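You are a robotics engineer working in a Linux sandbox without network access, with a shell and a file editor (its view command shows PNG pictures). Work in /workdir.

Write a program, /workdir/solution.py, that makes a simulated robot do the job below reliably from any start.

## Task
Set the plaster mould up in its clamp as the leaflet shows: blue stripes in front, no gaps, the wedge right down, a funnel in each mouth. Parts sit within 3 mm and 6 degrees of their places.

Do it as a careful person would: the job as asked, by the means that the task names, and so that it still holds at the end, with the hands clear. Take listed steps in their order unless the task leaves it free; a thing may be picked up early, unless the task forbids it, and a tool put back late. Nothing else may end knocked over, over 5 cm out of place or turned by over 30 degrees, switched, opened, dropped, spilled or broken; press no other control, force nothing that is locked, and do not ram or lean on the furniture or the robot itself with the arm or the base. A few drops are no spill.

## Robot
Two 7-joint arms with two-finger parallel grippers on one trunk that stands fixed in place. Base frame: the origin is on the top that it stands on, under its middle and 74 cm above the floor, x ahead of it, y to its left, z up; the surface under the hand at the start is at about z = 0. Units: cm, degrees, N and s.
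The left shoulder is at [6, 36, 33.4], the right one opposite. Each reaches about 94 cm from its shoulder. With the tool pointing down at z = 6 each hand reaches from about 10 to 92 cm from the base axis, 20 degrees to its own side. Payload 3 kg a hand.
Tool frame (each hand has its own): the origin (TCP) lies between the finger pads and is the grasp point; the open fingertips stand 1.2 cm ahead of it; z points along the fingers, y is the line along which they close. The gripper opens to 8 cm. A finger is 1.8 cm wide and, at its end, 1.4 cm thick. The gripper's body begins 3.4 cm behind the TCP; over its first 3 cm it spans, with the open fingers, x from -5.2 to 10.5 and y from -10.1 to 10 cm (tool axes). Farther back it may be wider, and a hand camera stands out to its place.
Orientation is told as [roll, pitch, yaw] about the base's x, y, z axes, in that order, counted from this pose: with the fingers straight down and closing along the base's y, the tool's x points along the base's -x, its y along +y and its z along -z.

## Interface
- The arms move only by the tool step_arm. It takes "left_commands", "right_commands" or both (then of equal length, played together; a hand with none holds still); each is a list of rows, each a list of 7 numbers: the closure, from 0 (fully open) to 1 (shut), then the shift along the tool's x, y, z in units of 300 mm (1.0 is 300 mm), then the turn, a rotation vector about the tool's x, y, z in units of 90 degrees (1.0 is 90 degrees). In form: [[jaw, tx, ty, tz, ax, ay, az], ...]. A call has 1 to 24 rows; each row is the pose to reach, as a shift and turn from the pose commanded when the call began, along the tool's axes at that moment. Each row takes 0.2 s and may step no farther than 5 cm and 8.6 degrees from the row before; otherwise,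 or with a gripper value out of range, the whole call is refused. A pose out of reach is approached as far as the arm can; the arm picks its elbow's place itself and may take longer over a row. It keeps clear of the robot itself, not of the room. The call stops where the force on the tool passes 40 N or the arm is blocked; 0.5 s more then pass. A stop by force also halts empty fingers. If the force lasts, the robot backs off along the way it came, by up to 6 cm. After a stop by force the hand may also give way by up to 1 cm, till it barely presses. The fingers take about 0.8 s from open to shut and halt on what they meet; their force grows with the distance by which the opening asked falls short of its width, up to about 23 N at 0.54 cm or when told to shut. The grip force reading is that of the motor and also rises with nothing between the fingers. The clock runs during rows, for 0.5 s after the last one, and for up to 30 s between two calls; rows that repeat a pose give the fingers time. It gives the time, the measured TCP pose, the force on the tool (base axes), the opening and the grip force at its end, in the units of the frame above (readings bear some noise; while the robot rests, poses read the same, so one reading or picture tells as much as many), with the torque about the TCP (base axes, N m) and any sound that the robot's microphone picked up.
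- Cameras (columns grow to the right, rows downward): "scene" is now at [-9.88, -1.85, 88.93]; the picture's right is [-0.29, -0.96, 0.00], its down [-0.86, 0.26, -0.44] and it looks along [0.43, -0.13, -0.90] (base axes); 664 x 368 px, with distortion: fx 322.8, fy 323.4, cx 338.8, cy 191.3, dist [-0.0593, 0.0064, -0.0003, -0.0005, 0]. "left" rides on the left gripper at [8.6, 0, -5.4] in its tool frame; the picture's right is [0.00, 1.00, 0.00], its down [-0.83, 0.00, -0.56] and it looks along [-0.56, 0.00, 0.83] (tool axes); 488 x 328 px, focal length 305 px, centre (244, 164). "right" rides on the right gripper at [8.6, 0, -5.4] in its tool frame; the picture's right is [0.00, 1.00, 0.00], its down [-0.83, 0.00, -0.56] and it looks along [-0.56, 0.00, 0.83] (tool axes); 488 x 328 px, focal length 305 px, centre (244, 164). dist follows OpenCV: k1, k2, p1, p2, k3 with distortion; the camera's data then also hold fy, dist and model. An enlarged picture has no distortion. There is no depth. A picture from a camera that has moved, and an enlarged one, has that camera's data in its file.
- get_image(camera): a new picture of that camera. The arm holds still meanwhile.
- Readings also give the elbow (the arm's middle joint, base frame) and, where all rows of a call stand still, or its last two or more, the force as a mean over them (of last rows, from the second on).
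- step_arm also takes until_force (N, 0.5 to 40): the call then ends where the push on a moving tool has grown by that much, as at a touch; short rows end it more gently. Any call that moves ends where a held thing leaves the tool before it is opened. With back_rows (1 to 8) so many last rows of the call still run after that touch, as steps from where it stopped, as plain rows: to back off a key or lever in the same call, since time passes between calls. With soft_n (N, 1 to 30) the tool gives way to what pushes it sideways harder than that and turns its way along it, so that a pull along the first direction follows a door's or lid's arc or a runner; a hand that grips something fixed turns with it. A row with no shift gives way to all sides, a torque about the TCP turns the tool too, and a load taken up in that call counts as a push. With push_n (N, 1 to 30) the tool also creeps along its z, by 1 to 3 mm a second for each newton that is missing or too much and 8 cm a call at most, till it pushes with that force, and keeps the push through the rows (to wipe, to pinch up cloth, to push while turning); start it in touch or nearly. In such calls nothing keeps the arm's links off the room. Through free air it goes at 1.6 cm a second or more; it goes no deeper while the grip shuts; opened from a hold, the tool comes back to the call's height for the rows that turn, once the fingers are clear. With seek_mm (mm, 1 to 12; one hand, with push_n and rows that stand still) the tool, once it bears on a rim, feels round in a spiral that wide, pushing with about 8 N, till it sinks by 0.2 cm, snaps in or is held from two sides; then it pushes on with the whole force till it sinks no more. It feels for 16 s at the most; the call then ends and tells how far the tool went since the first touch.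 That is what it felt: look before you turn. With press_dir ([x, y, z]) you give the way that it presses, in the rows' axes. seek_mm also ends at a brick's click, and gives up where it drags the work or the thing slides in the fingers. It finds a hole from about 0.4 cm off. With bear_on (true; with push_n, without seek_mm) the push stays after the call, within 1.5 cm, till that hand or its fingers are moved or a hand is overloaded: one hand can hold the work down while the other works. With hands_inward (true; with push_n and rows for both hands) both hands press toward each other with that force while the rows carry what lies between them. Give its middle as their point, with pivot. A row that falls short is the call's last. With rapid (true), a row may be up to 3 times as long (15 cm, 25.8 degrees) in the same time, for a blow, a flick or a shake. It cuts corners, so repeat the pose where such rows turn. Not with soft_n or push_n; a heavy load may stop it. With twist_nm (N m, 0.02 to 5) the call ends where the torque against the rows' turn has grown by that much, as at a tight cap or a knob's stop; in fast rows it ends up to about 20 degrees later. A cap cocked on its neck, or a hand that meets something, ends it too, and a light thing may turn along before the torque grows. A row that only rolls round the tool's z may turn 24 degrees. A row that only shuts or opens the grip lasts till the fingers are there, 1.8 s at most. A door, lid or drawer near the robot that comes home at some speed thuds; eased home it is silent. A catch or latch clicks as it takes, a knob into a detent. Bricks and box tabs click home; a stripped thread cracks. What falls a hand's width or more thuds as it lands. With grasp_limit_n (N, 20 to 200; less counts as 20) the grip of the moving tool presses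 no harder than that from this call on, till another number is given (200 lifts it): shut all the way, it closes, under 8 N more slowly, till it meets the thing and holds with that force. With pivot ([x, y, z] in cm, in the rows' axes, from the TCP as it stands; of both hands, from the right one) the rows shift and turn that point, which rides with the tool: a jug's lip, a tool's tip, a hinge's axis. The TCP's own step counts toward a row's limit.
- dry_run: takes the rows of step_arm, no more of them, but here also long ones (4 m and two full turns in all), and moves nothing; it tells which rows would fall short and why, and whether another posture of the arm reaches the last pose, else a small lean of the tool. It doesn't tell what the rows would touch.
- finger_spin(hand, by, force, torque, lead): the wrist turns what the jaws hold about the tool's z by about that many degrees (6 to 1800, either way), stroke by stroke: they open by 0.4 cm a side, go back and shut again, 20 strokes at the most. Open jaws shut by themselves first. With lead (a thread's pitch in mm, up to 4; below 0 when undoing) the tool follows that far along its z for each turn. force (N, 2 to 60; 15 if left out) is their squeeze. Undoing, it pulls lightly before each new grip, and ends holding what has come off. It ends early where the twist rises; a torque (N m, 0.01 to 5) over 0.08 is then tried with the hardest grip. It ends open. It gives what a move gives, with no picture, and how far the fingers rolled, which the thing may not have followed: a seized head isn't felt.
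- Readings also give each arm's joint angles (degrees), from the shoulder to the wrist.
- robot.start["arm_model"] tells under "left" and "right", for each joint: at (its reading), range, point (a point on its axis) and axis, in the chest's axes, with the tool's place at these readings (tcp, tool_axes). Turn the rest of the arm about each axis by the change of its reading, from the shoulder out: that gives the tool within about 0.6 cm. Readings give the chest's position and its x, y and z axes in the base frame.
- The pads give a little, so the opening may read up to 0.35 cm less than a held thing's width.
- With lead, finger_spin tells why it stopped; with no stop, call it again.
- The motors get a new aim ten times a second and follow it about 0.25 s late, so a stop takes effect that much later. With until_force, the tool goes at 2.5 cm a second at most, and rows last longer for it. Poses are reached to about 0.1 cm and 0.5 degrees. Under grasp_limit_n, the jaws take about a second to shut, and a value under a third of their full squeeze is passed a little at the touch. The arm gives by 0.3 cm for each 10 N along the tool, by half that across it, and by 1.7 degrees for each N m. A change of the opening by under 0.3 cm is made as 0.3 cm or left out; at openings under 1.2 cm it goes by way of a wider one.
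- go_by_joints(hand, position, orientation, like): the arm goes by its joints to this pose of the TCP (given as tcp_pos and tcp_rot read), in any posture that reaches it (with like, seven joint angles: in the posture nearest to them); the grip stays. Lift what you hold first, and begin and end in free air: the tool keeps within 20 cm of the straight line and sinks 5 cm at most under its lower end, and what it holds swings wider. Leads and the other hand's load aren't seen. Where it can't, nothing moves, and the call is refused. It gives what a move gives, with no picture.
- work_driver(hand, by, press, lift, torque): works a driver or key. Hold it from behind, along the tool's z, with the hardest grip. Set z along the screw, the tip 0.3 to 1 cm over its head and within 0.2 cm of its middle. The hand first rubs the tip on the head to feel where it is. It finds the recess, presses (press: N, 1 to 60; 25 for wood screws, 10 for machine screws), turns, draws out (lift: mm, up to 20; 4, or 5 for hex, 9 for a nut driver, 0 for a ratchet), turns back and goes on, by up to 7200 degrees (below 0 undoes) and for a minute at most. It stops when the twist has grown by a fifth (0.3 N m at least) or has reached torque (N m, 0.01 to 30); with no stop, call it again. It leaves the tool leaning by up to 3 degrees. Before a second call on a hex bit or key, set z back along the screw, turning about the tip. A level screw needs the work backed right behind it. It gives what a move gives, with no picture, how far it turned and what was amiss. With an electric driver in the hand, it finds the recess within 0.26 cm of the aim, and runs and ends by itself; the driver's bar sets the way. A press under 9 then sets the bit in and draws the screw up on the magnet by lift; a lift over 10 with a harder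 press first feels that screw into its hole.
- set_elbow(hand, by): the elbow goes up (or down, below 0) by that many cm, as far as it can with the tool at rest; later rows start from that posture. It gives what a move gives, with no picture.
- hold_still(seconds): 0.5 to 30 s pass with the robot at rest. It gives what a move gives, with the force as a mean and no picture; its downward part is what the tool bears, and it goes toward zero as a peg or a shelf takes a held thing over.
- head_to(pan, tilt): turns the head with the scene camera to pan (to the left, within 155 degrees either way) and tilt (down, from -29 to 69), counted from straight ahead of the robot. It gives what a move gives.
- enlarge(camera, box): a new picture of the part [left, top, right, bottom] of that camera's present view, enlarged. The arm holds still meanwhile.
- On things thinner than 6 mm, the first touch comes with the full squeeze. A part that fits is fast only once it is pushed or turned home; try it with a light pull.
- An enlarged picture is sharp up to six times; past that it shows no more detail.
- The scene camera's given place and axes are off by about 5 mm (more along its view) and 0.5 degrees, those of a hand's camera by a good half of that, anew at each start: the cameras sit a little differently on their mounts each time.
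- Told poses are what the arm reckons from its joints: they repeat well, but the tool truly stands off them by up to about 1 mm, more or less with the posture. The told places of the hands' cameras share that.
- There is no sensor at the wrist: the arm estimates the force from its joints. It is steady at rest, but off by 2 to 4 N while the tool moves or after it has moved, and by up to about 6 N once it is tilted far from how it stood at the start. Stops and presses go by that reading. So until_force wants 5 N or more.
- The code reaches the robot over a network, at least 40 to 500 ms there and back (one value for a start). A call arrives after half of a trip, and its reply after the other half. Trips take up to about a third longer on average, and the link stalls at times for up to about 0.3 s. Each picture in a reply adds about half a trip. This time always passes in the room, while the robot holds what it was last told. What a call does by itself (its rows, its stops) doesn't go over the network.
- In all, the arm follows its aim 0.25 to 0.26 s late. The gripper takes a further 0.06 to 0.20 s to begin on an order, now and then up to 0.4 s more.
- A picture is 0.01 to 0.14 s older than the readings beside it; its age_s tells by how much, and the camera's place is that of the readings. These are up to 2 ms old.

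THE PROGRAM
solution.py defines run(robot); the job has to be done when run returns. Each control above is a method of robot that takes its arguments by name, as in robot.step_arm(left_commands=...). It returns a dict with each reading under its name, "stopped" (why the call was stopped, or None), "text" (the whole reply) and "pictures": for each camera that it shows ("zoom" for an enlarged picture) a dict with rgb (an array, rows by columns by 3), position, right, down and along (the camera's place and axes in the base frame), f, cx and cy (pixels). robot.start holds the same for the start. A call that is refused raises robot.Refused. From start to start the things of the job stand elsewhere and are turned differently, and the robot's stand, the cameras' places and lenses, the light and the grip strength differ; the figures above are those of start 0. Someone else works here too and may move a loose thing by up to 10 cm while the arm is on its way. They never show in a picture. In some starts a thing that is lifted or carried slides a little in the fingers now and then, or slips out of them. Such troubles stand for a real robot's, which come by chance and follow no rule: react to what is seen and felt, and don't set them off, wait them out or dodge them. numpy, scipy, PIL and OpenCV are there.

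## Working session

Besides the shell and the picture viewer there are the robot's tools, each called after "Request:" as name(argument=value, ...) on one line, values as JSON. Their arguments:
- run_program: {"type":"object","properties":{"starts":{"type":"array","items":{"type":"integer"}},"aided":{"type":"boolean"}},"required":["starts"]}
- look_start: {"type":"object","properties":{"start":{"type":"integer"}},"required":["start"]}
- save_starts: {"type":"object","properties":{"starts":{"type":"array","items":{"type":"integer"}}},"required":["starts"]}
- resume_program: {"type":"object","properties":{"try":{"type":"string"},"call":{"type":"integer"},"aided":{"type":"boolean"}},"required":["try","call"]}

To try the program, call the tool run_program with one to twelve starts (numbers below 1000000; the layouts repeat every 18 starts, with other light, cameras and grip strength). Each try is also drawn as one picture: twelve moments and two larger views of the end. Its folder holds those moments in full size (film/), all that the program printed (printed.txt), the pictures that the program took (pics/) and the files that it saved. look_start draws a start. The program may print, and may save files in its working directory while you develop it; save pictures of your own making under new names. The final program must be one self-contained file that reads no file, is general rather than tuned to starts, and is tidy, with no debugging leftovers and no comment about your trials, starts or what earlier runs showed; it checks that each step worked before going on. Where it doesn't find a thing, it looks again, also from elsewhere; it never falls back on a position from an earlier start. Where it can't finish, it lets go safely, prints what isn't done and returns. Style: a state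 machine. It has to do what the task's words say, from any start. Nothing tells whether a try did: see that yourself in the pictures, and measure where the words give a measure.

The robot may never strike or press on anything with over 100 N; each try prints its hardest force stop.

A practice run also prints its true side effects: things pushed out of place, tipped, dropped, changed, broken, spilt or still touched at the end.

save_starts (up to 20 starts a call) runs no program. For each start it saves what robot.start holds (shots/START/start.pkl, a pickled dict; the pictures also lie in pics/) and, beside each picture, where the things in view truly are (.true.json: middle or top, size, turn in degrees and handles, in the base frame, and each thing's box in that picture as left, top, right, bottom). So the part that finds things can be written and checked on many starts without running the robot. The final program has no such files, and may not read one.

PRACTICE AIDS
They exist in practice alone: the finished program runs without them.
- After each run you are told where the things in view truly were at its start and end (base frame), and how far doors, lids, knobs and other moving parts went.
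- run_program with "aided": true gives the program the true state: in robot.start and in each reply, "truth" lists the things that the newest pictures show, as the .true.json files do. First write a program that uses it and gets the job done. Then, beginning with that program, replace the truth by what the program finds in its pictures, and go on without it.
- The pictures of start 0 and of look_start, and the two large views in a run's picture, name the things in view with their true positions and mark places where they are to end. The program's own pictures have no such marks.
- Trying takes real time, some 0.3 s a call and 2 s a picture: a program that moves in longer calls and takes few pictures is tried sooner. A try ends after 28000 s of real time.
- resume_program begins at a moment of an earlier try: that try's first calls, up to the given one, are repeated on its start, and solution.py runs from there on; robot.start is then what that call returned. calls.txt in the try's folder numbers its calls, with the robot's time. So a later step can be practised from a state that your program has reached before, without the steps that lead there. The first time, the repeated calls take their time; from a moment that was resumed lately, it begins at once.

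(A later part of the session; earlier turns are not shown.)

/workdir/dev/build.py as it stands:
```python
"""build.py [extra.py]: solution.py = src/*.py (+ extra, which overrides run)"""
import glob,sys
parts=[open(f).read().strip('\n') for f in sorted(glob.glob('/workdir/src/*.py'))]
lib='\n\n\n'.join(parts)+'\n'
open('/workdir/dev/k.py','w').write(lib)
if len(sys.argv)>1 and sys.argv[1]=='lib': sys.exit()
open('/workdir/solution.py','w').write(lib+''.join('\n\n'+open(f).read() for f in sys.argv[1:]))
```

```bash
cd /workdir && cat src/45_finding.py src/40_vision.py
```

```text
# ---------------------------------------------------------------- finding things

CELL, DIRECTIONS = 0.25, 12
TABLE = np.array([(-4.0, 72.0), (-100.0, 100.0)])


def resting(kind, up, base=0.0):
    """Pose of a thing with the given direction of its own upward, its centre over the origin and its foot at base."""
    up = unit(up)
    rotation = turn(unit(np.cross(up, EZ)) if abs(up[2]) < 1 else EX, angle_of(up, EZ))
    x, y, _ = rotation @ kind.shape.centre
    return frame((-x, -y, base - (kind.shape.corners @ rotation[2]).min()), rotation)


class Template:
    """The level outline by which a thing that rests one way up is known from above."""

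    def __init__(self, kind, up=EZ, base=0.0, level=None, band=0.8, yaws=(0, 360), tries=2, odds=1.0, bare=()):
        self.kind, self.pose, self.tries, self.odds, shape = kind, resting(kind, up, base), tries, odds, kind.shape
        self.bare = apply(self.pose, np.reshape(bare, (-1, 3)))[:, :2]
        points, skin, rotation = apply(self.pose, shape.points), apply(self.pose, shape.skin), self.pose[:3, :3]
        tangents, upward = shape.tangents @ rotation.T, shape.normals @ rotation[2]
        above = apply(inverse(self.pose), (0, -1, 500))
        on_top = (shape.skin_normals @ rotation[2] > 0.3) & ~shape.hides(shape.skin, above)
        self.level = np.median(skin[on_top, 2]) if level is None else level
        edge = (upward.max(1) > 0.05) & (shape.sharp | (upward.min(1) <= 0.05)) & ~shape.hides(shape.points, above)
        edge = self.spread(edge & (np.abs(points[:, 2] - self.level) < band) & (np.abs(tangents[:, 2]) < 0.95), 50)
        self.outline, self.slopes = points[edge, :2], np.degrees(np.arctan2(tangents[edge, 1], tangents[edge, 0]))
        self.inside = skin[self.spread(on_top & (np.abs(skin[:, 2] - self.level) < band), 16), :2]
        self.radius = np.linalg.norm(np.r_[self.outline, self.inside, self.bare], axis=1).max()
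        self.yaws = np.arange(*yaws, min(12.0, 36 / self.radius))

    @staticmethod
    def spread(mask, count):
        chosen = np.flatnonzero(mask)
        return chosen[np.linspace(0, len(chosen) - 1, min(count, len(chosen))).astype(int)]

    def flatten(self, view, area):
        """The picture as it lies on this template's level, and the place of each of its cells."""
        xs, ys = (np.arange(low - self.radius - 1, high + self.radius + 1, CELL) for low, high in area)
        places = np.stack(np.meshgrid(xs, ys, [self.level], indexing="ij"), -1)[:, :, 0]
        pixels = view.project(places)
        steps = [np.gradient(pixels, axis=axis) / 4 for axis in (0, 1)]
        flat = sum(view.colours(pixels + a * steps[0] + b * steps[1]) for a in (-1, 1) for b in (-1, 1)) / 4
        return flat, view.shows(places), places

    def match(self, view, area):
        """Likely poses within the area, the best first."""
        area = view.footprint(area, self.level)
        if area is None:
            return []
        flat, shown, places = self.flatten(view, area)
        paint = (view.painted(flat, self.kind.colour) & shown).astype(np.uint8)
        if paint.sum() < 20:
            return []
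        gx, gy = (cv2.Sobel(flat, -1, *order) / 4 / np.sqrt(flat.mean(2, keepdims=True) / 100 + 0.1) for order in ((0, 1), (1, 0)))
        xx, xy, yy = (gx * gx).sum(2), (gx * gy).sum(2), (gy * gy).sum(2)
        angles = np.radians(np.arange(DIRECTIONS) * 180 / DIRECTIONS).astype(np.float32)
        across = [np.sqrt(np.abs(xx * s * s - 2 * xy * s * c + yy * c * c)) for s, c in zip(np.sin(angles), np.cos(angles))]
        strength = [np.clip((across[i] - 1.6 * across[i - DIRECTIONS // 2] - 3) / 4, 0, 5) for i in range(DIRECTIONS)]
        answers = [np.rint((a + cv2.dilate(a, None)) / 2).astype(np.uint8) for a in strength]
        margin = int(self.radius / CELL) + 2
        rows, columns = np.array(paint.shape) - 2 * margin

        def window(image, offset):
            i, j = margin + np.rint(offset / CELL).astype(int)
            return image[i:i + rows, j:j + columns]

        best, best_yaw = np.zeros((rows, columns), np.int16), np.zeros((rows, columns))
        for yaw in self.yaws:
            spin = turn(EZ, yaw)[:2, :2].T
            directions = np.rint((self.slopes + yaw) * DIRECTIONS / 180).astype(int) % DIRECTIONS
            edges = sum(window(answers[d], offset) for d, offset in zip(directions, self.outline @ spin))
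            painted = sum(window(paint, offset) for offset in self.inside @ spin).astype(np.int16)
            score = edges * (painted - sum(window(paint, offset) for offset in self.bare @ spin))
            best_yaw[score > best] = yaw
            best = np.maximum(best, score)
        share = best / (5 * len(self.outline) * len(self.inside))
        peaks, poses = np.argwhere((best == cv2.dilate(best, np.ones((7, 7)))) & (share > 0.2)), []
        for i, j in sorted(peaks, key=lambda peak: -share[tuple(peak)])[:200]:
            pose = frame((*places[i + margin, j + margin, :2], 0), turn(EZ, best_yaw[i, j])) @ self.pose
            if all(distance(pose, other) > max(1.0, self.radius / 10) for other in poses):
                poses.append(pose)
        return poses


FACING, HALF, ROUND = (-140, -40), (0, 180), (0, 1)
WEDGE_SLANT, FUNNEL_SIDE = unit((10.4, 0, -1.29)), unit((0.92, 0, 0.39))
TEMPLATES = [
    Template(LEAFLET, base=0.7, level=1.2, band=2.5, yaws=FACING, tries=8, bare=[(x, -2, 0) for x in np.linspace(-20, 20, 14)]),
    Template(CLAMP, level=1.4, band=1.1, yaws=FACING), Template(STAND, yaws=HALF),
    Template(MIDDLE_PIECE, yaws=HALF, tries=8), Template(KEYED_END, tries=10), Template(BLOCK, yaws=HALF, tries=3),
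    Template(WEDGE, base=0.5), Template(WEDGE, -WEDGE_SLANT), Template(FUNNEL, base=0.9, yaws=ROUND, tries=8),
    Template(FUNNEL, FUNNEL_SIDE, level=1.8, band=1.8, tries=4, odds=0.9),
    Template(FUNNEL, -EZ, level=1.0, band=1.2, yaws=ROUND, odds=0.8), Template(KEYED_END, EX, odds=0.85),
    Template(MIDDLE_PIECE, EX, odds=0.85), Template(WEDGE, EY, odds=0.85), Template(WEDGE, -EY, odds=0.85),
    *(Template(kind, up, yaws=HALF, odds=0.8) for kind, up in (
        (MIDDLE_PIECE, EY), (MIDDLE_PIECE, -EZ), (KEYED_END, -EX), (KEYED_END, EY), (KEYED_END, -EZ), (BLOCK, EX), (BLOCK, EY))),
]


def overlap(thing, others, allowed=0.7):
    solid = [other.boxes for other in others if STAND not in (thing.kind, other.kind)]
    return bool(solid) and thing.kind.boxes.gap(thing.pose, Boxes.joined(solid))[0] < -allowed


def settle_on(guess, view, cover):
    """The best of several fits from near a rough guess; long things have many parallel edges to mistake."""
    starts = [guess, Thing(WEDGE, about(guess.centre, EZ, 180) @ guess.pose)] if guess.kind is WEDGE else [guess]
    if guess.kind.shape.radius > 8:
        starts = [Thing(guess.kind, guess.pose @ frame((x, y, 0))) for x in (-1, 0, 1) for y in np.arange(-1.5, 1.6, 0.5)]
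    spread = ABOUT_LEVEL if guess.kind.shape.radius > 8 else LEVEL
    fits = [fit(start, [view], cover, spread, reaches=(0.7, 0.4, 0.2)) for start in starts]
    return max(((evidence(thing, view, cover)[0], thing) for thing in fits), key=lambda pair: pair[0])


def discover(views, wanted, area, known):
    """The wanted kinds of things, at most as often as they are listed, that the pictures show in the area."""
    candidates, wanted, found = [], list(wanted), []
    for view, template in itertools.product(views, [template for template in TEMPLATES if template.kind in wanted]):
        guesses = (Thing(template.kind, pose) for pose in template.match(view, area))
        guesses = (g for g in guesses if not overlap(g, known, 1.2) and view.sees(apply(g.pose, g.kind.shape.corners), known).any())
        for guess in itertools.islice(guesses, template.tries):
            score, thing = settle_on(guess, view, known)
            if score > 0.35:
                candidates.append((template.odds * agreement(thing, views, known), template.odds, thing))
    for score, odds, thing in sorted(candidates, key=lambda candidate: -candidate[0]):
        others = known + found
        if score > 0.3 and thing.kind in wanted and not overlap(thing, others):
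            if odds * agreement(thing, views, others, enough=0.3 * len(views) ** 0.5) > 0.45:
                wanted.remove(thing.kind)
                found.append(thing)
    return found


def calibrate_on(clamp, eye, views, cover):
    """Fit the camera's mount and the clamp's place to several views; returns the clamp and how well they all agree."""
    eye.mount = np.zeros(6)
    clamp = settle_on(clamp, views[0], cover)[1]
    seen = [settle_on(clamp, view, cover)[1] for view in views]
    points = [CLAMP.shape.points[view.outline(thing, cover)] for thing, view in zip(seen, views)]
    pixels = [view.project(apply(thing.pose, edge)) for thing, view, edge in zip(seen, views, points)]

    def misses(values):
        eye.mount, pose = values[3:], on_table(*values[:3])
        errors = [view.project(apply(pose, edge)) - aim for view, edge, aim in zip(views, points, pixels)]
        return np.r_[np.concatenate(errors).ravel() / 2, 3 * eye.mount / MOUNT_SPREAD]

    values = least_squares(misses, np.r_[clamp.pose[:2, 3], heading(clamp.pose), eye.mount], loss="soft_l1").x
    eye.mount = values[3:]
    clamp = fit(Thing(CLAMP, on_table(*values[:3])), views, cover, LEVEL, (0.3, 0.2, 0.15, 0.1), eye=eye)
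    return clamp, np.mean([evidence(clamp, view, cover)[0] for view in views])


def relocate(thing, view, cover):
    """The thing as a first close picture shows it, which may be a little off the place where it was seen from afar."""
    starts = [Thing(thing.kind, shifted(thing.pose, (x, y, 0))) for x, y in ((0, 0), (1, 0), (-1, 0), (0, 1), (0, -1))]
    return max((settle_on(start, view, cover) for start in starts), key=lambda pair: pair[0])[1]


def settled(thing):
    """The thing's pose, with a funnel turned about its own axis so that its y is level."""
    if thing.kind is not FUNNEL:
        return thing.pose
    up = thing.pose[2, :3]
    return thing.pose @ frame(rotation=turn(EZ, np.degrees(np.arctan2(up[1], up[0])) if abs(up[2]) < 0.98 else 0))


def held_pose(thing, view, tool, cover):
    """Where a thing is in the jaws; it may have slid down or turned between the pads since it was last seen."""
    def attempt(drop, degrees, spread=TURNED_IN_JAWS):
        start = Thing(thing.kind, raised(tool @ frame(rotation=turn(EY, degrees)) @ inverse(tool) @ thing.pose, -drop))
        found = fit(start, [view], cover, spread, (0.5, 0.3, 0.15, 0.08), axes=axes)
        score, share = evidence(found, view, cover)
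        return score * min(1.0, share / 0.25), found.pose

    level = unit(np.cross(tool[:3, 1], EZ))
    axes = np.transpose([level, tool[:3, 1], np.cross(level, tool[:3, 1])])
    (score, pose), turned = attempt(0, 0, SLID_IN_JAWS), attempt(0, 0)
    score, pose = turned if turned[0] > score + 0.06 else (score, pose)
    if score < 0.75:
        starts = itertools.product(np.arange(-0.6, 3.7, 0.6), range(-30, 31, 10))
        rival = max((attempt(*start) for start in starts), key=lambda pair: pair[0])
        score, pose = rival if rival[0] > max(0.6, score + 0.15) else (score, pose)
    return pose if score > 0.5 else thing.pose


def offsets(thing, other):
    """How far points of the thing are from the same points of the other; a funnel may be turned about its axis."""
    points = np.array([(0, 0, 0), (0, 0, 4.0)]) if thing.kind is FUNNEL else thing.kind.shape.corners
    return apply(thing.pose, points) - apply(other.pose, points)


def mismatch(thing, other):
    return np.linalg.norm(offsets(thing, other), axis=1).max()


def in_place(thing, place, view, tolerance=0.35):
    """Whether a thing sits at the place; along the line of sight a picture tells that less well."""
    errors = np.array([offsets(Thing(thing.kind, thing.pose @ symmetry), place) for symmetry in symmetries(thing.kind)])
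    sight = unit(place.centre - view.pose[:3, 3])
    return np.linalg.norm(errors - 0.6 * (errors @ sight)[..., None] * sight, axis=2).max(1).min() < tolerance


def close_sights(thing, cover, earlier):
    """Sights for examining a thing: from the side, unhidden, showing two faces, and unlike the earlier views."""
    sights, facing = [], heading(thing.pose @ frame(rotation=turn(EZ, 90)))
    for bearing, elevation, reach in itertools.product(facing + np.arange(15, 360, 30), (42, 54, 66), (21, 27)):
        direction = turn(EZ, bearing) @ turn(EY, -elevation) @ EX
        points, eye = apply(thing.pose, thing.kind.shape.skin[::20]), thing.centre + reach * direction
        hidden = np.any([o.kind.shape.hides(apply(inverse(o.pose), points), apply(inverse(o.pose), eye)) for o in cover], 0).mean()
        alike = sum(max(0, 50 - angle_of(direction, view.pose[:3, 3] - thing.centre)) / 12 for view in earlier)
        askew = abs(abs(np.cos(np.radians(bearing - facing))) - 0.8)
        sights.append((bearing, elevation, reach, 5 * hidden + alike + 2 * askew + abs(elevation - 48) / 15 + (reach - 21) / 10))
    return sorted(sights, key=lambda sight: sight[3])
# ---------------------------------------------------------------- pictures and pose fitting

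# Each paint as ranges of its tint, counted from the table's.
PAINTS = {
    "cream": ((-0.14, 0.08), (-0.42, -0.05), (-0.25, 0.0)),
    "paper": ((-0.12, 0.12), (-0.50, -0.14), (-0.30, -0.05)),
    "slate": ((-0.12, 0.14), (-0.80, -0.33), (-0.40, -0.15)),
    "wood": ((-0.50, -0.06), (0.04, 0.75), (-0.10, 0.22)),
    "brown": ((-0.22, 0.22), (0.14, 1.30), (0.07, 0.70)),
    "red": ((0.30, 1.80), (0.25, 2.20), (0.30, 2.00)),
    "yellow": ((-2.60, -0.28), (0.22, 2.80), (-0.07, 0.45)),
}
LEVEL = (5.0, 5.0, 0.001, 0.01, 0.01, 45.0)
ABOUT_LEVEL = (5.0, 5.0, 0.3, 0.4, 0.4, 45.0)
NEARBY = (0.2, 0.2, 0.001, 0.01, 0.01, 1.0)
NUDGED = (0.2, 0.2, 0.1, 0.001, 0.001, 0.001)
UNTURNED = (5.0, 5.0, 0.001, 0.01, 0.01, 0.01)
FIXED = (0.001,) * 6
SLID_IN_JAWS = (0.03, 0.1, 1.0, 0.01, 0.01, 0.01)
TURNED_IN_JAWS = (1.0, 0.1, 1.0, 1.0, 15.0, 1.0)
ANY_WAY = (5.0, 5.0, 2.0, 15.0, 15.0, 45.0)
MOUNT_SPREAD = (0.3, 0.3, 0.4, 0.35, 0.35, 0.35)


def twisted(twist):
    return frame(twist[:3], rotation_matrix(twist[3:]))


def tint(rgb):
    """Logarithms of red and blue against green, of red against blue, and of red against green."""
    return np.log(rgb + 4.0) @ np.array([[1, 1, 1], [-2, 0, -1], [1, -1, 0]], np.float32)


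@dataclass
class Eye:
    """What is learnt about one camera: how it truly sits on its mount, and the tint the table has for it."""
    mount: np.ndarray = field(default_factory=lambda: np.zeros(6))
    table: np.ndarray = None
    calibrated: bool = False


class View:
    """One picture without distortion, or several enlargements of the same sight pasted together."""

    def __init__(self, eye, told, pictures, robot_balls):
        first = pictures[0]
        self.eye, self.told, self.robot_balls = eye, told, robot_balls
        self.focal = max(picture["f"] for picture in pictures)
        self.middle = np.array([first["cx"], first["cy"]]) * self.focal / first["f"]
        self.size = (np.array(first["rgb"].shape[1::-1]) * self.focal / first["f"]).astype(int)
        image = self.enlarged(first)
        for picture in pictures[1:]:
            tile = self.enlarged(picture)
            inside = cv2.erode((tile.min(2) > 0).astype(np.uint8), None, iterations=2)[..., None]
            x, y, width, height = cv2.boundingRect(inside)
            part, tile, inside = (array[y:y + height, x:x + width] for array in (image, tile, inside))
            gain = cv2.blur(part * inside + 1e-3, (61, 61)) / cv2.blur(tile * inside + 1e-3, (61, 61))
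            np.copyto(part, tile * gain, where=inside > 0)
        self.image = cv2.GaussianBlur(image, (0, 0), 0.7)
        if eye.table is None:
            ground = np.stack(np.meshgrid(np.arange(10, 46), np.arange(-60, 61, 2), [0.0]), -1).reshape(-1, 3)
            eye.table = np.median(tint(self.colours(self.project(ground[self.sees(ground, ())]))), axis=0)

    def enlarged(self, picture):
        scale = self.focal / picture["f"]
        corner = self.middle - scale * np.array([picture["cx"], picture["cy"]]) + (scale - 1) / 2
        return cv2.warpAffine(picture["rgb"].astype(np.float32) + 0.5, np.c_[scale * np.eye(2), corner], tuple(self.size))

    @property
    def pose(self):
        return self.told @ twisted(self.eye.mount)

    def project(self, points):
        local = apply(inverse(self.pose), points)
        return self.middle + self.focal * local[..., :2] / np.maximum(local[..., 2:], 0.01)

    def shows(self, points, margin=4):
        pixels = self.project(points)
        return ((pixels > margin) & (pixels < self.size - margin)).all(-1)

    def footprint(self, area, level):
        """The bounds of that part of an area on a level which lies in the picture, or None."""
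        places = np.stack(np.meshgrid(*(np.linspace(low, high, 40) for low, high in area), [level]), -1).reshape(-1, 3)
        shown = places[self.shows(places), :2]
        return bounds(shown) if len(shown) else None

    def colours(self, pixels):
        if pixels.size == 0:
            return np.zeros((*pixels.shape[:-1], 3))
        grid = (pixels - 0.5).astype(np.float32).reshape(len(pixels), -1, 2)
        found = cv2.remap(self.image, grid, None, cv2.INTER_LINEAR, borderMode=cv2.BORDER_REPLICATE)
        return found.reshape(*pixels.shape[:-1], 3)

    def painted(self, colours, paint):
        shade = tint(colours) - self.eye.table
        low, high = np.transpose(PAINTS[paint])
        return ((shade > low) & (shade < high)).all(-1)

    def sees(self, points, cover):
        """Which points lie in the picture with neither the robot nor the given things in front of them."""
        eye = self.pose[:3, 3]
        rays, balls = points - eye, self.robot_balls[:, :3] - eye
        nearest = np.clip(rays @ balls.T / (rays * rays).sum(1, keepdims=True), 0, 1)[..., None] * rays[:, None]
        seen = self.shows(points) & (np.linalg.norm(nearest - balls, axis=2) > self.robot_balls[:, 3]).all(1)
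        for thing in cover:
            if seen.any():
                back = inverse(thing.pose)
                seen[seen] = ~thing.kind.shape.hides(apply(back, points[seen]), apply(back, eye))
        return seen

    def outline(self, thing, cover):
        """Indices of the thing's edge points that should show as edges."""
        shape = thing.kind.shape
        sight = unit(apply(inverse(thing.pose), self.pose[:3, 3]) - shape.points)
        facing = np.einsum("nij,nj->ni", shape.normals, sight)
        rim = facing.prod(1) < 0
        chosen = np.flatnonzero(rim | (shape.sharp & (facing.min(1) > 0.12)))
        return chosen[self.sees(apply(thing.pose, shape.points[chosen]), [thing, *cover])]

    def find_edges(self, points, tangents, reach):
        """For each edge point: where the nearest clear edge lies within reach (cm), its normal and its contrast."""
        pixels = self.project(points)
        along = unit(self.project(points + 0.01 * tangents) - pixels)
        across = along[:, ::-1] * (-1, 1)
        span = max(2.0, reach * self.focal / np.linalg.norm(points.mean(0) - self.pose[:3, 3]))
        offsets = np.arange(-np.ceil(span) - 1.5, np.ceil(span) + 1.6, 0.5)
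        line = pixels[:, None] + offsets[:, None] * across[:, None]
        profile = sum(self.colours(line + side * along[:, None]) for side in (-2, 0, 2)) / 3
        slope = np.linalg.norm(profile[:, 4:] - profile[:, :-4], axis=2) / np.sqrt(profile[:, 2:-2].mean(2) / 100 + 0.1)
        before, here, after, offsets = slope[:, :-2], slope[:, 1:-1], slope[:, 2:], offsets[3:-3]
        merit = ((here > before) & (here >= after)) * np.minimum(here, 30) * np.exp(-1.4 * (offsets / span) ** 2)
        best = np.arange(len(points)), merit.argmax(1)
        fine = 0.25 * (before - after)[best] / np.minimum((before - 2 * here + after)[best], -1e-6)
        return pixels + (offsets[best[1]] + fine)[:, None] * across, across, here[best] * (merit[best] > 0), span


def alignment(things, views, cover, spread, reaches, axes=np.eye(3), eye=None):
    """The motion that lays the edges of a rigid group of things on those of the pictures.

    spread tells how freely the group may shift and turn along the axes; a given eye has its mount fitted as well.
    """
    middle, twist = frame(things[0].centre, axes), np.zeros(6)
    stiffness = np.r_[spread, MOUNT_SPREAD if eye else np.full(6, 1e-6)] ** -2.0

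    def motion():
        return middle @ twisted(twist) @ inverse(middle)

    for reach in reaches:
        group, matches = [Thing(thing.kind, motion() @ thing.pose) for thing in things], []
        for view, (thing, now) in itertools.product(views, zip(things, group)):
            chosen = view.outline(now, [*cover, *(other for other in group if other is not now)])
            if len(chosen):
                points, tangents = now.kind.shape.points[chosen], now.kind.shape.tangents[chosen]
                found = view.find_edges(apply(now.pose, points), tangents @ now.pose[:3, :3].T, reach)
                matches.append((view, apply(thing.pose, points), *found))
        for _ in range(3):
            now, normal = motion(), np.diag(stiffness)
            pull = stiffness * np.r_[twist, eye.mount if eye else np.zeros(6)]
            for view, unmoved, pixels, across, contrast, span in matches:
                points = apply(now, unmoved)
                local = apply(inverse(view.pose), points)
                misses = ((view.project(points) - pixels) * across).sum(1)
                slope = np.c_[across, -(across * local[:, :2]).sum(1) / local[:, 2]] * view.focal / local[:, 2:]
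                in_axes = slope @ view.pose[:3, :3].T @ axes
                jacobian = np.c_[in_axes, np.radians(np.cross((points - (now @ middle)[:3, 3]) @ axes, in_axes)),
                                 -slope, -np.radians(np.cross(local, slope))]
                weights = np.clip((contrast - 6) / 20, 0, 1) / (1 + (misses / max(0.6, span / 4)) ** 2) / 2
                normal += jacobian.T @ (weights[:, None] * jacobian)
                pull += jacobian.T @ (weights * misses)
            step = np.linalg.solve(normal, -pull)
            twist = twist + step[:6]
            if eye:
                eye.mount = eye.mount + step[6:]
    return motion()


def fit(thing, views, cover, spread=LEVEL, reaches=(0.8, 0.5, 0.3, 0.15), **options):
    return Thing(thing.kind, alignment([thing], views, cover, spread, reaches, **options) @ thing.pose)


def edges_found(thing, view, chosen, slack=0.08):
    """For each chosen edge point of the thing, from 0 to 1, whether the picture has an edge there."""
    if not len(chosen):
        return np.zeros(0)
    points = apply(thing.pose, thing.kind.shape.points[chosen])
    pixels, _, contrast, span = view.find_edges(points, thing.kind.shape.tangents[chosen] @ thing.pose[:3, :3].T, 2 * slack)
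    return np.clip((contrast - 5) / 8, 0, 1) * (np.linalg.norm(pixels - view.project(points), axis=1) < max(1.2, span / 2))


def evidence(thing, view, cover):
    """How well the thing's edges and paint agree with the picture, and the share of it that should be in sight."""
    shape, eye = thing.kind.shape, apply(inverse(thing.pose), view.pose[:3, 3])
    facing = (shape.skin_normals * unit(eye - shape.skin)).sum(1)
    front = (facing > 0.15) & ~shape.hides(shape.skin, eye)
    skin, weights = apply(thing.pose, shape.skin[front]), facing[front]
    seen, found = view.sees(skin, cover), edges_found(thing, view, view.outline(thing, cover))
    if len(found) < 8 or not seen.any():
        return 0.0, 0.0
    painted = np.average(view.painted(view.colours(view.project(skin[seen])), thing.kind.colour), weights=weights[seen])
    return found.mean() * min(1.0, painted / 0.7), np.average(seen, weights=weights)


def agreement(thing, views, cover, enough=0.5):
    """How well the pictures show the thing at its place or very near it, from 0 to 1."""
    views = [view for view in views if view.shows(apply(thing.pose, thing.kind.shape.skin[::10])).any()]
    rated = [evidence(fit(thing, [view], cover, NEARBY, (0.4, 0.2)), view, cover) for view in views]
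    in_sight = sum(share for _, share in rated)
    return sum(score * share for score, share in rated) / max(in_sight, (enough * in_sight) ** 0.5, 1e-6)


def stripe_shows(thing, view, cover):
    """1 if a mould piece's blue stripe is where it should be, -1 if it is not, 0 if that place is out of sight."""
    stripe = apply(thing.pose, [(x, -WIDTH / 2, STRIPE) for x in np.linspace(-1, 1, 7)])
    stripe = stripe[view.sees(stripe, cover) & (unit(stripe - view.pose[:3, 3]) @ thing.pose[:3, 1] > 0.25)]
    if len(stripe) < 3:
        return 0
    across = np.array([-1.0, -0.12, 0, 0.12, 1.0])[:, None] * thing.pose[:3, 2]
    warmth = tint(view.colours(view.project(stripe[:, None] + across)))[..., 1]
    return 1 if np.median(warmth[:, [0, 4]].min(1) - warmth[:, 1:4].min(1)) > 0.3 else -1


def identify(thing, views, cover):
    """The lookalike of the thing that the pictures show, and by how many cm of edges and stripe it beats the next."""
    def support(guess, view):
        guess = fit(guess, [view], cover, NEARBY, (0.3, 0.15))
        found = edges_found(guess, view, view.outline(guess, cover), slack=0.06)
        return 0.3 * (2 * found - 1).sum() + (4 * stripe_shows(guess, view, cover) if guess.kind in MOULD_KINDS else 0)

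    guesses = [fit(guess, views, cover, ANY_WAY, (0.3, 0.15)) for guess in lookalikes(thing)]
    supports = np.array([sum(support(guess, view) for view in views) for guess in guesses])
    return guesses[supports.argmax()], supports.max() - np.sort(np.r_[supports, -np.inf])[-2]
```

```bash
cd /workdir && cat src/10_geometry.py src/20_kinematics.py src/30_shapes.py src/35_parts.py src/50_body.py
```

```text
import itertools
from collections import Counter
from contextlib import suppress
from dataclasses import dataclass, field, replace

import cv2
import numpy as np
from scipy.ndimage import maximum_filter1d
from scipy.optimize import least_squares
from scipy.spatial import ConvexHull
from scipy.spatial.transform import Rotation

EX, EY, EZ = np.eye(3)
HANDS = ("left", "right")
TOOL_DOWN = np.diag([-1.0, 1.0, -1.0])


# ---------------------------------------------------------------- geometry (cm, degrees)

def unit(v):
    v = np.asarray(v, float)
    return v / np.maximum(np.linalg.norm(v, axis=-1, keepdims=True), 1e-12)


def turn(axis, degrees):
    """Rotation matrix about a unit axis, or a stack of them for an array of angles."""
    a = np.radians(np.asarray(degrees, float))[..., None, None]
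    k = np.cross(np.eye(3), axis)
    return np.eye(3) + np.sin(a) * k + (1 - np.cos(a)) * (k @ k)


def rotation_vector(matrix):
    return Rotation.from_matrix(matrix).as_rotvec(degrees=True)


def rotation_matrix(vector):
    return Rotation.from_rotvec(vector, degrees=True).as_matrix()


def frame(position=(0, 0, 0), rotation=np.eye(3)):
    position, rotation = np.asarray(position, float), np.asarray(rotation, float)
    out = np.zeros(np.broadcast_shapes(position.shape[:-1], rotation.shape[:-2]) + (4, 4))
    out[..., :3, :3], out[..., :3, 3], out[..., 3, 3] = rotation, position, 1
    return out


def frame_of_axes(position, axes):
    return frame(position, Rotation.from_matrix(np.transpose(axes)).as_matrix())


def inverse(pose):
    back = np.swapaxes(pose[..., :3, :3], -1, -2)
    return frame(-(back @ pose[..., :3, 3:])[..., 0], back)


def apply(pose, points):
    return np.asarray(points, float) @ np.swapaxes(pose[..., :3, :3], -1, -2) + (
        pose[:3, 3] if pose.ndim == 2 else pose[..., None, :3, 3])


def shifted(pose, shift):
    return frame(shift) @ pose


def raised(pose, height):
    return shifted(pose, (0, 0, height))


def heading(pose):
    return np.degrees(np.arctan2(pose[1, 0], pose[0, 0]))


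def on_table(x, y, yaw):
    return frame((x, y, 0), turn(EZ, yaw))


def distance(a, b):
    return np.linalg.norm(a[:3, 3] - b[:3, 3])


def angle_between(a, b):
    return np.linalg.norm(rotation_vector(a[:3, :3].T @ b[:3, :3]))


def angle_of(u, v):
    return np.degrees(np.arccos(np.clip(np.dot(unit(u), unit(v)), -1, 1)))


def angle_about(axis, u, v):
    """Signed angle that turns u towards v about the axis."""
    along = (u @ axis) * (v @ axis)
    return np.degrees(np.arctan2(np.cross(u, v) @ axis, (u * v).sum(-1) - along))


def way_between(a, b, stride):
    """Poses on the straight way from a to b, no more than a stride and 6 degrees apart."""
    spin = rotation_vector(a[:3, :3].T @ b[:3, :3])
    count = int(max(distance(a, b) / stride, np.linalg.norm(spin) / 6)) + 1
    shares = np.arange(1, count + 1)[:, None] / count
    return frame(a[:3, 3] + shares * (b[:3, 3] - a[:3, 3]), a[:3, :3] @ rotation_matrix(shares * spin))


class Boxes:
    """Oriented boxes, each a pose and three half sizes."""

    def __init__(self, poses, halves):
        self.poses = np.asarray(poses, float).reshape(-1, 4, 4)
        self.halves = np.asarray(halves, float).reshape(-1, 3)

    @staticmethod
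    def spanning(*spans):
        spans = np.array(spans, float).reshape(-1, 3, 2)
        return Boxes(frame(spans.mean(2)), (spans[..., 1] - spans[..., 0]) / 2)

    @staticmethod
    def joined(groups):
        groups = list(groups)
        return Boxes(np.concatenate([g.poses for g in groups]), np.concatenate([g.halves for g in groups]))

    def at(self, pose):
        return Boxes(pose @ self.poses, self.halves)

    def grown(self, by):
        return Boxes(self.poses, self.halves + by)

    def gap_to_points(self, points):
        """Distance from each point to the nearest box."""
        outside = np.maximum(np.abs(apply(inverse(self.poses), points.reshape(-1, 3))) - self.halves[:, None], 0)
        return np.sqrt((outside ** 2 @ np.ones(3)).min(0)).reshape(points.shape[:-1])

    def gap(self, poses, other, enough=2.1):
        """For each pose of these boxes, a lower bound of their distance to the other boxes."""
        mine = np.reshape(poses, (-1, 1, 4, 4)) @ self.poses
        centres, reach = mine[..., :3, 3], (np.abs(mine[..., :3, :3]) @ self.halves[..., None])[..., 0] + enough
        middles, theirs = other.poses[:, :3, 3], (np.abs(other.poses[:, :3, :3]) @ other.halves[..., None])[..., 0]
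        near = np.flatnonzero(((middles + theirs > (centres - reach).min((0, 1), initial=np.inf))
                               & (middles - theirs < (centres + reach).max((0, 1), initial=-np.inf))).all(1))
        n, i, j = np.nonzero(np.logical_and.reduce([
            np.abs(centres[..., k, None] - middles[near, k]) < reach[..., k, None] + theirs[near, k] for k in range(3)]))
        j = near[j]
        a, b = np.swapaxes(mine[n, i, :3, :3], 1, 2), np.swapaxes(other.poses[j, :3, :3], 1, 2)
        axes = np.concatenate([a, b, unit(np.cross(a[:, :, None], b[:, None]).reshape(-1, 9, 3) + 1e-9)], 1)
        spans = np.concatenate([a * self.halves[i, :, None], b * other.halves[j, :, None]], 1)
        free = np.abs(axes @ (centres[n, i] - middles[j])[..., None]) - np.abs(axes @ np.swapaxes(spans, 1, 2)) @ np.ones((6, 1))
        out = np.full(len(mine), float(enough))
        np.minimum.at(out, n, free[..., 0].max(1, initial=-np.inf))
        return out
# ---------------------------------------------------------------- arm kinematics

def two_turns(outer, inner, start, end):
    """Both pairs of angles, about two square axes, that take start to end (nan where there is none)."""
    a, b = end @ outer, start @ inner
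    rest = (start * start).sum(-1) - a * a - b * b
    side = np.sqrt(np.where(rest >= 0, rest, np.nan))[..., None] * np.cross(outer, inner)
    middle = a[..., None] * outer + b[..., None] * inner + np.stack([side, -side])
    return angle_about(outer, middle, end), angle_about(inner, start, middle)


class Chain:
    """The joints of one arm, as they lie when all of them read zero."""

    def __init__(self, model, chest):
        self.limits = np.array(model["range"], float)
        self.axes = unit(np.array(model["axis"]) @ chest[:3, :3].T)
        self.points = apply(chest, model["point"])
        straight = self.links(-np.array(model["at"]))
        self.tool = straight[6] @ chest @ frame_of_axes(model["tcp"], model["tool_axes"])
        self.axes = np.einsum("nij,nj->ni", straight[:, :3, :3], self.axes)
        self.points = apply(straight, self.points[:, None])[:, 0]
        self.shoulder, self.wrist = self.points[0], self.points[4]

    def joint(self, i, angle):
        rotation = turn(self.axes[i], angle)
        return frame(self.points[i] - rotation @ self.points[i], rotation)

    def links(self, angles):
        out = [self.joint(0, angles[..., 0])]
        for i in range(1, 7):
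            out.append(out[-1] @ self.joint(i, angles[..., i]))
        return np.stack(out, -3)

    def tool_pose(self, angles):
        return self.links(angles)[..., 6, :, :] @ self.tool

    def postures(self, pose, step=3.0):
        """All joint angles within the limits that give the pose, with the last joint in steps."""
        q7 = np.arange(self.limits[6, 0] + 1, self.limits[6, 1], step)
        body = pose @ inverse(self.tool) @ self.joint(6, -q7)
        span = np.linalg.norm(apply(body, self.wrist[None])[:, 0] - self.shoulder, axis=-1)
        fore, upper = self.wrist - self.points[3], self.shoulder - self.points[3]
        cosine = (fore @ fore + upper @ upper - span ** 2) / (2 * np.linalg.norm(fore) * np.linalg.norm(upper))
        bend = np.degrees(np.arccos(np.where(np.abs(cosine) <= 1, cosine, np.nan)))
        q4 = angle_about(self.axes[3], fore, upper) % 360 - bend
        q5, q6 = two_turns(self.axes[4], self.axes[5],
                           apply(inverse(body), self.shoulder[None])[:, 0] - self.wrist,
                           apply(self.joint(3, -q4), self.shoulder[None])[:, 0] - self.wrist)
        lower = turn(self.axes[3], q4) @ turn(self.axes[4], q5) @ turn(self.axes[5], q6)
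        ball = body[:, :3, :3] @ np.swapaxes(lower, -1, -2)
        upper_axis = ball @ self.axes[2]
        q1, q2 = two_turns(self.axes[0], self.axes[1], np.broadcast_to(self.axes[2], upper_axis.shape), upper_axis)
        rolled = np.swapaxes(turn(self.axes[0], q1) @ turn(self.axes[1], q2), -1, -2) @ ball
        q3 = angle_about(self.axes[2], self.axes[1], rolled @ self.axes[1])
        angles = np.stack(np.broadcast_arrays(q1, q2, q3, q4, q5, q6, q7), -1).reshape(-1, 7)
        angles = (angles - self.limits[:, 0]) % 360 + self.limits[:, 0]
        return angles[(angles <= self.limits[:, 1]).all(1)]

    def steered(self, angles, pose):
        """The posture next to the given one that gives the pose, sparing joints near their ends; or None."""
        for _ in range(6):
            links = self.links(angles)
            tool = links[6] @ self.tool
            error = np.r_[(pose - tool)[:3, 3], rotation_vector(pose[:3, :3] @ tool[:3, :3].T)]
            if np.abs(error).max() < 0.1:
                return angles
            axes = np.einsum("nij,nj->ni", links[:, :3, :3], self.axes)
            levers = tool[:3, 3] - apply(links, self.points[:, None])[:, 0]
            jacobian = np.c_[np.radians(np.cross(axes, levers)), axes].T
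            spared = np.clip(self.slack(angles) / 20, 0.1, 1)[:, None] * jacobian.T
            angles = angles + spared @ np.linalg.solve(jacobian @ spared + 1e-3 * np.eye(6), error)
        return None

    def bearing(self, point):
        """The angle of the first joint at which the arm faces the point."""
        return np.sign(self.axes[0, 2]) * angle_about(EZ, EX, point - self.shoulder)

    def slack(self, angles):
        return np.minimum(angles - self.limits[:, 0], self.limits[:, 1] - angles)
# ---------------------------------------------------------------- shapes

def brick(x0, x1, y0, y1, z0, z1):
    return np.array(list(itertools.product((x0, x1), (y0, y1), (z0, z1))), float)


def prism(profile, half_width):
    return np.array([(x, y, z) for x, z in profile for y in (-half_width, half_width)], float)


def arc(radius, z, x=0.0, start=0, end=360):
    a = np.radians(np.arange(start, end + 1, 15))
    return np.stack([x + radius * np.cos(a), radius * np.sin(a), np.full(len(a), z)], 1)


def lathe(*profile):
    return np.vstack([arc(radius, z)[:-1] for radius, z in profile])


def bounds(points):
    return np.stack([points.min(0), points.max(0)], 1)


class Shape:
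    """A body of convex solids as a camera sees it: points along its edges and points on its skin."""

    def __init__(self, solids, lines=(), hollow=lambda points: np.zeros(len(points), bool), spacing=0.3):
        hulls = [ConvexHull(solid) for solid in solids]
        self.planes = [np.unique(hull.equations.round(5), axis=0) for hull in hulls]
        self.corners = np.vstack(solids)
        self.centre = bounds(self.corners).mean(1)
        self.radius = np.linalg.norm(self.corners - self.centre, axis=1).max()
        edges = self.sample([edge for hull in hulls for edge in self.edges_of(hull)], spacing)
        points, normals = edges[:, 0], edges[:, 2:]
        first, second = (self.contains(points + 0.05 * unit(normals[:, i] - normals[:, 1 - i])) for i in (0, 1))
        outside = self.contains(points + 0.05 * unit(normals.sum(1)))
        drawn = [(a, b, normal, normal) for line, normal in lines for a, b in zip(line, line[1:])]
        marks = self.sample(drawn, spacing)
        edges = np.concatenate([edges[~(outside | first | second | hollow(points))], marks])
        self.points, self.tangents, self.normals = edges[:, 0], edges[:, 1], edges[:, 2:]
        self.drawn = np.arange(len(edges)) >= len(edges) - len(marks)
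        self.sharp = self.drawn | ((self.normals[:, 0] * self.normals[:, 1]).sum(1) < 0.85)
        skin, facing = self.scatter(hulls)
        keep = ~self.contains(skin + 0.02 * facing) & ~hollow(skin)
        self.skin, self.skin_normals = skin[keep], facing[keep]

    @staticmethod
    def edges_of(hull):
        for i, neighbours in enumerate(hull.neighbors):
            for j in neighbours[neighbours > i]:
                if hull.equations[i, :3] @ hull.equations[j, :3] < 0.9999:
                    a, b = hull.points[np.intersect1d(hull.simplices[i], hull.simplices[j])]
                    yield a, b, hull.equations[i, :3], hull.equations[j, :3]

    @staticmethod
    def sample(edges, spacing):
        rows = []
        for a, b, *normals in edges:
            count = max(1, round(np.linalg.norm(b - a) / spacing))
            rows += [(a + (b - a) * (i + 0.5) / count, unit(b - a), *normals) for i in range(count)]
        return np.array(rows).reshape(-1, 4, 3)

    @staticmethod
    def scatter(hulls, count=600):
        triangles = np.concatenate([hull.points[hull.simplices] for hull in hulls])
        normals = np.concatenate([hull.equations[:, :3] for hull in hulls])
        areas = np.linalg.norm(np.cross(triangles[:, 1] - triangles[:, 0], triangles[:, 2] - triangles[:, 0]), axis=1)
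        dice = np.random.default_rng(0)
        chosen = dice.choice(len(areas), count, p=areas / areas.sum())
        return np.einsum("ni,nij->nj", dice.dirichlet([1.5] * 3, count), triangles[chosen]), normals[chosen]

    def contains(self, points):
        return np.any([(points @ p[:, :3].T + p[:, 3]).max(1) < 1e-3 for p in self.planes], axis=0)

    def hides(self, points, eye):
        """Whether the body lies between each point and the eye."""
        rays = eye - points
        near = np.linalg.norm(np.cross(self.centre - points, unit(rays)), axis=1) < self.radius
        hidden = np.zeros(len(points), bool)
        for planes in self.planes if near.any() else ():
            height = points[near] @ planes[:, :3].T + planes[:, 3] + 0.02
            slope = rays[near] @ planes[:, :3].T + 1e-9
            enters = np.where(slope < 0, -height / slope, 0).max(1, initial=0)
            hidden[near] |= enters < np.where(slope > 0, -height / slope, 1).min(1, initial=1)
        return hidden
# ---------------------------------------------------------------- the things of the job
# Their frames follow the leaflet: x runs from the plain post to the slanted one, y to the back, z up.

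WIDTH, HEIGHT, FLOOR = 5.6, 7.8, 1.2
END, MIDDLE, PAD = 3.0, 4.2, 2.0
MOUTH, STRIPE, ROUNDING = 0.85, 4.45, 0.045
CAVITY = ((MOUTH, HEIGHT), (MOUTH, 5.8), (1.5, 3.3), (1.5, 2.9), (0.9, 1.2))
WEDGE_PROFILE = ((0, 0), (1.56, 0), (2.85, 10.4), (0, 10.4))
FUNNEL_SPOUT, FUNNEL_BOWL = ((0.55, 0), (0.75, 0.35), (0.75, 1.3)), ((1.15, 1.3), (1.75, 2.6), (1.75, 4.0))


@dataclass(eq=False)
class Kind:
    name: str
    colour: str
    shape: Shape
    boxes: Boxes


@dataclass(eq=False)
class Thing:
    kind: Kind
    pose: np.ndarray

    @property
    def centre(self):
        return apply(self.pose, self.kind.shape.centre)

    @property
    def boxes(self):
        return self.kind.boxes.at(self.pose)


def plain_kind(name, colour, solids, **details):
    return Kind(name, colour, Shape(solids, **details), Boxes.spanning(*map(bounds, solids)))


def mould_kind(name, thickness, open_sides):
    lines = []
    for side in open_sides:
        outline = [(y, z) for y, z in CAVITY] + [(-y, z) for y, z in CAVITY[::-1]]
        lines += [(np.array([(side * thickness / 2, y, z) for y, z in outline]), side * EX),
                  (arc(MOUTH, HEIGHT, side * thickness / 2, 90 * side, 90 * side + 180), EZ)]

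    def hollow(points):
        radii, heights = np.array(CAVITY[::-1]).T
        radius = np.interp(points[:, 2], heights, radii, left=0)
        return np.any([np.hypot(points[:, 0] - side * thickness / 2, points[:, 1]) < radius for side in open_sides], 0)

    body = brick(-thickness / 2, thickness / 2, -WIDTH / 2, WIDTH / 2, 0, HEIGHT)
    return plain_kind(name, "cream", [body], lines=lines, hollow=hollow)


def funnel_kind():
    bowl = Boxes.spanning((-1.75, 1.75, -0.7, 0.7, 1.5, 4.0))
    boxes = [Boxes.spanning((-0.6, 0.6, -0.6, 0.6, 0, 1.5))] + [bowl.at(frame(rotation=turn(EZ, 45 * i))) for i in range(4)]
    shape = Shape([lathe(*FUNNEL_SPOUT), lathe(*FUNNEL_BOWL)], lines=[(arc(1.57, 4.0), EZ)])
    return Kind("funnel", "yellow", shape, Boxes.joined(boxes))


def clamp_kind():
    rail = prism(((2.88, FLOOR), (3.6, FLOOR), (3.6, 2.0), (3.1, 2.0), (2.88, 1.65)), 11.15)[:, [1, 0, 2]] + 11.17 * EX
    slanted_post = prism(((22.35, FLOOR), (23.0, 6.6), (23.33, 7.2), (25.35, 7.2), (25.35, FLOOR)), 3.35)
    return plain_kind("clamp", "slate", [
        brick(-2, 25.35, -4, 4, 0, FLOOR), rail, rail * (1, -1, 1), brick(-2, 0, -3.35, 3.35, FLOOR, 7.7),
        slanted_post, brick(-4.1, -2, -2, 2, 0, 0.45), brick(25.35, 27.5, -2, 2, 0, 0.45)], spacing=0.5)


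def leaflet_kind():
    lean = frame((0, 0, 0.75), turn(EX, -30))
    sheet = apply(lean, brick(-21, 21, 0, 0.1, 0, 29.7))
    return Kind("leaflet", "paper", Shape([sheet], spacing=1.0), Boxes.spanning((-21, 21, 0, 15, 0, 29.7)).at(lean))


KEYED_END = mould_kind("keyed mould end", END, [1])
MIDDLE_PIECE = mould_kind("middle mould piece", MIDDLE, [1, -1])
SOCKETED_END = mould_kind("socketed mould end", END, [-1])
BLOCK = plain_kind("pressure block", "brown", [
    brick(*np.array([-PAD / 2, PAD / 2, -WIDTH / 2, WIDTH / 2, 0, 7.0]) + ROUNDING * np.tile([1, -1], 3))])
WEDGE = plain_kind("wedge", "red", [prism(WEDGE_PROFILE, 2.2)])
FUNNEL = funnel_kind()
CLAMP = clamp_kind()
STAND = plain_kind("funnel stand", "wood", [brick(-11.77, 11.77, -2.8, 2.8, 0, 2.2)], spacing=0.5)
LEAFLET = leaflet_kind()

ENDS, MOULD_KINDS = (KEYED_END, SOCKETED_END), (KEYED_END, MIDDLE_PIECE, SOCKETED_END)


def about(point, axis, degrees):
    """A turn about the axis through the point, or a stack of them."""
    return frame(point) @ frame(rotation=turn(unit(axis), degrees)) @ frame(np.negative(point))


def flips(kind):
    return np.array([frame()] + [about(kind.shape.centre, axis, 180) for axis in np.eye(3)])


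def symmetries(kind):
    """The turns, in its own frame, after which a thing is as good as before."""
    return about((0, 0, 0), EZ, np.arange(0, 360, 15)) if kind is FUNNEL else flips(kind) if kind is BLOCK else frame()[None]


def lookalikes(thing):
    """The thing itself and whatever could be mistaken for it at the same place."""
    if thing.kind is WEDGE:
        tip, top = np.mean(WEDGE_PROFILE[:2], 0), np.mean(WEDGE_PROFILE[2:], 0)
        return [thing, Thing(WEDGE, thing.pose @ about((tip[0], 0, 0), (top[0] - tip[0], 0, top[1]), 180))]
    if thing.kind in MOULD_KINDS:
        return [Thing(kind, thing.pose @ flip) for kind in (ENDS if thing.kind in ENDS else [thing.kind]) for flip in flips(kind)]
    return [thing]
# ---------------------------------------------------------------- the robot's own body

HAND_CAMERA = frame((8.6, 0, -5.4), turn(EY, -34.2) @ turn(EZ, 90))
FULLY_OPEN, FINGERTIP = 8.0, 1.2
LOOKOUT, ASIDE = np.array([15.0, -35, 0, 115, 0, 95, -20]), np.array([-10.0, -35, 0, 115, 0, 95, -20])
MAST = plain_kind("camera mast", "", [
    brick(-5.2, 5.2, -5.2, 5.2, 0, 8), brick(-12, 8, -3, 3, 8, 12.5), brick(-5, 2, -2.2, 2.2, 12.5, 28),
    brick(-11, -1, -2.2, 2.2, 28, 50), brick(-16, -8, -2.5, 2.5, 50, 80)], spacing=5)
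ARM_BASE = plain_kind("arm base", "", [
    brick(-15.5, 7.2, -9.5, 9.5, 0, 3), brick(-13, 6.5, -7.5, 7.5, 3, 14), brick(-6.5, 6.5, -6.5, 6.5, 14, 30)], spacing=5)


def hand_boxes(width):
    """The gripper with its camera and wrist, in the tool frame."""
    half = width / 2
    return Boxes.spanning(
        (-0.9, 0.9, half, half + 1.4, -2.0, FINGERTIP), (-0.9, 0.9, -half - 1.4, -half, -2.0, FINGERTIP),
        (-1.05, 1.05, half, half + 2.5, -3.4, -1.4), (-1.05, 1.05, -half - 2.5, -half, -3.4, -1.4),
        (-2.0, 2.0, -10.2, 10.2, -11.0, -3.4), (-5.2, -2.0, -1.7, 1.7, -8.2, -4.5), (8.0, 11.0, -1.3, 1.3, -8.5, -5.0),
        (2.0, 9.0, -0.7, 0.7, -10.0, -7.0), (-4.5, 4.5, -10.0, 10.0, -15.5, -11.0))


def finger_balls(tool, width):
    balls = np.array([(0, side * (width / 2 + radius), z, radius) for side in (-1, 1)
                      for z, radius in ((0.6, 1.6), (-0.8, 1.6), (-2.4, 2.0), (-3.8, 2.0))])
    return np.c_[apply(tool, balls[:, :3]), balls[:, 3]]


def arm_balls(chain, angles):
    """Balls (x, y, z, radius) that cover an arm from its shoulder to its flange, for a stack of postures."""
    links = chain.links(angles)
    elbow, wrist = (apply(links[..., i, :, :], chain.points[i][None]) for i in (3, 4))
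    flange = apply(links[..., 6, :, :] @ chain.tool, [(0, 0, -16), (0, 0, -23)])
    shoulder = apply(links[..., 0, :, :], chain.shoulder + np.array([[-6], [0], [6]]) * chain.axes[1])
    upper = chain.shoulder + np.array([[0.25], [0.5], [0.75], [1.0]]) * (elbow - chain.shoulder)
    fore = elbow + np.array([[0.2], [0.4], [0.6], [0.8], [1.0]]) * (wrist - elbow)
    centres = np.concatenate([shoulder, upper, fore, flange], -2)
    radii = np.array([7.5, 7.5, 7.5, 8.0, 8.0, 9.0, 10.0, 9.0, 8.0, 9.5, 10.5, 9.0, 6.0, 7.5])
    return np.concatenate([centres, np.broadcast_to(radii[:, None], (*centres.shape[:-1], 1))], -1)
```

```bash
cd /workdir && python3 dev/build.py dev/debug.py && python3 -c "import ast;ast.parse(open('solution.py').read())" && wc solution.py
```

```text
  2049  12256 107080 solution.py
```

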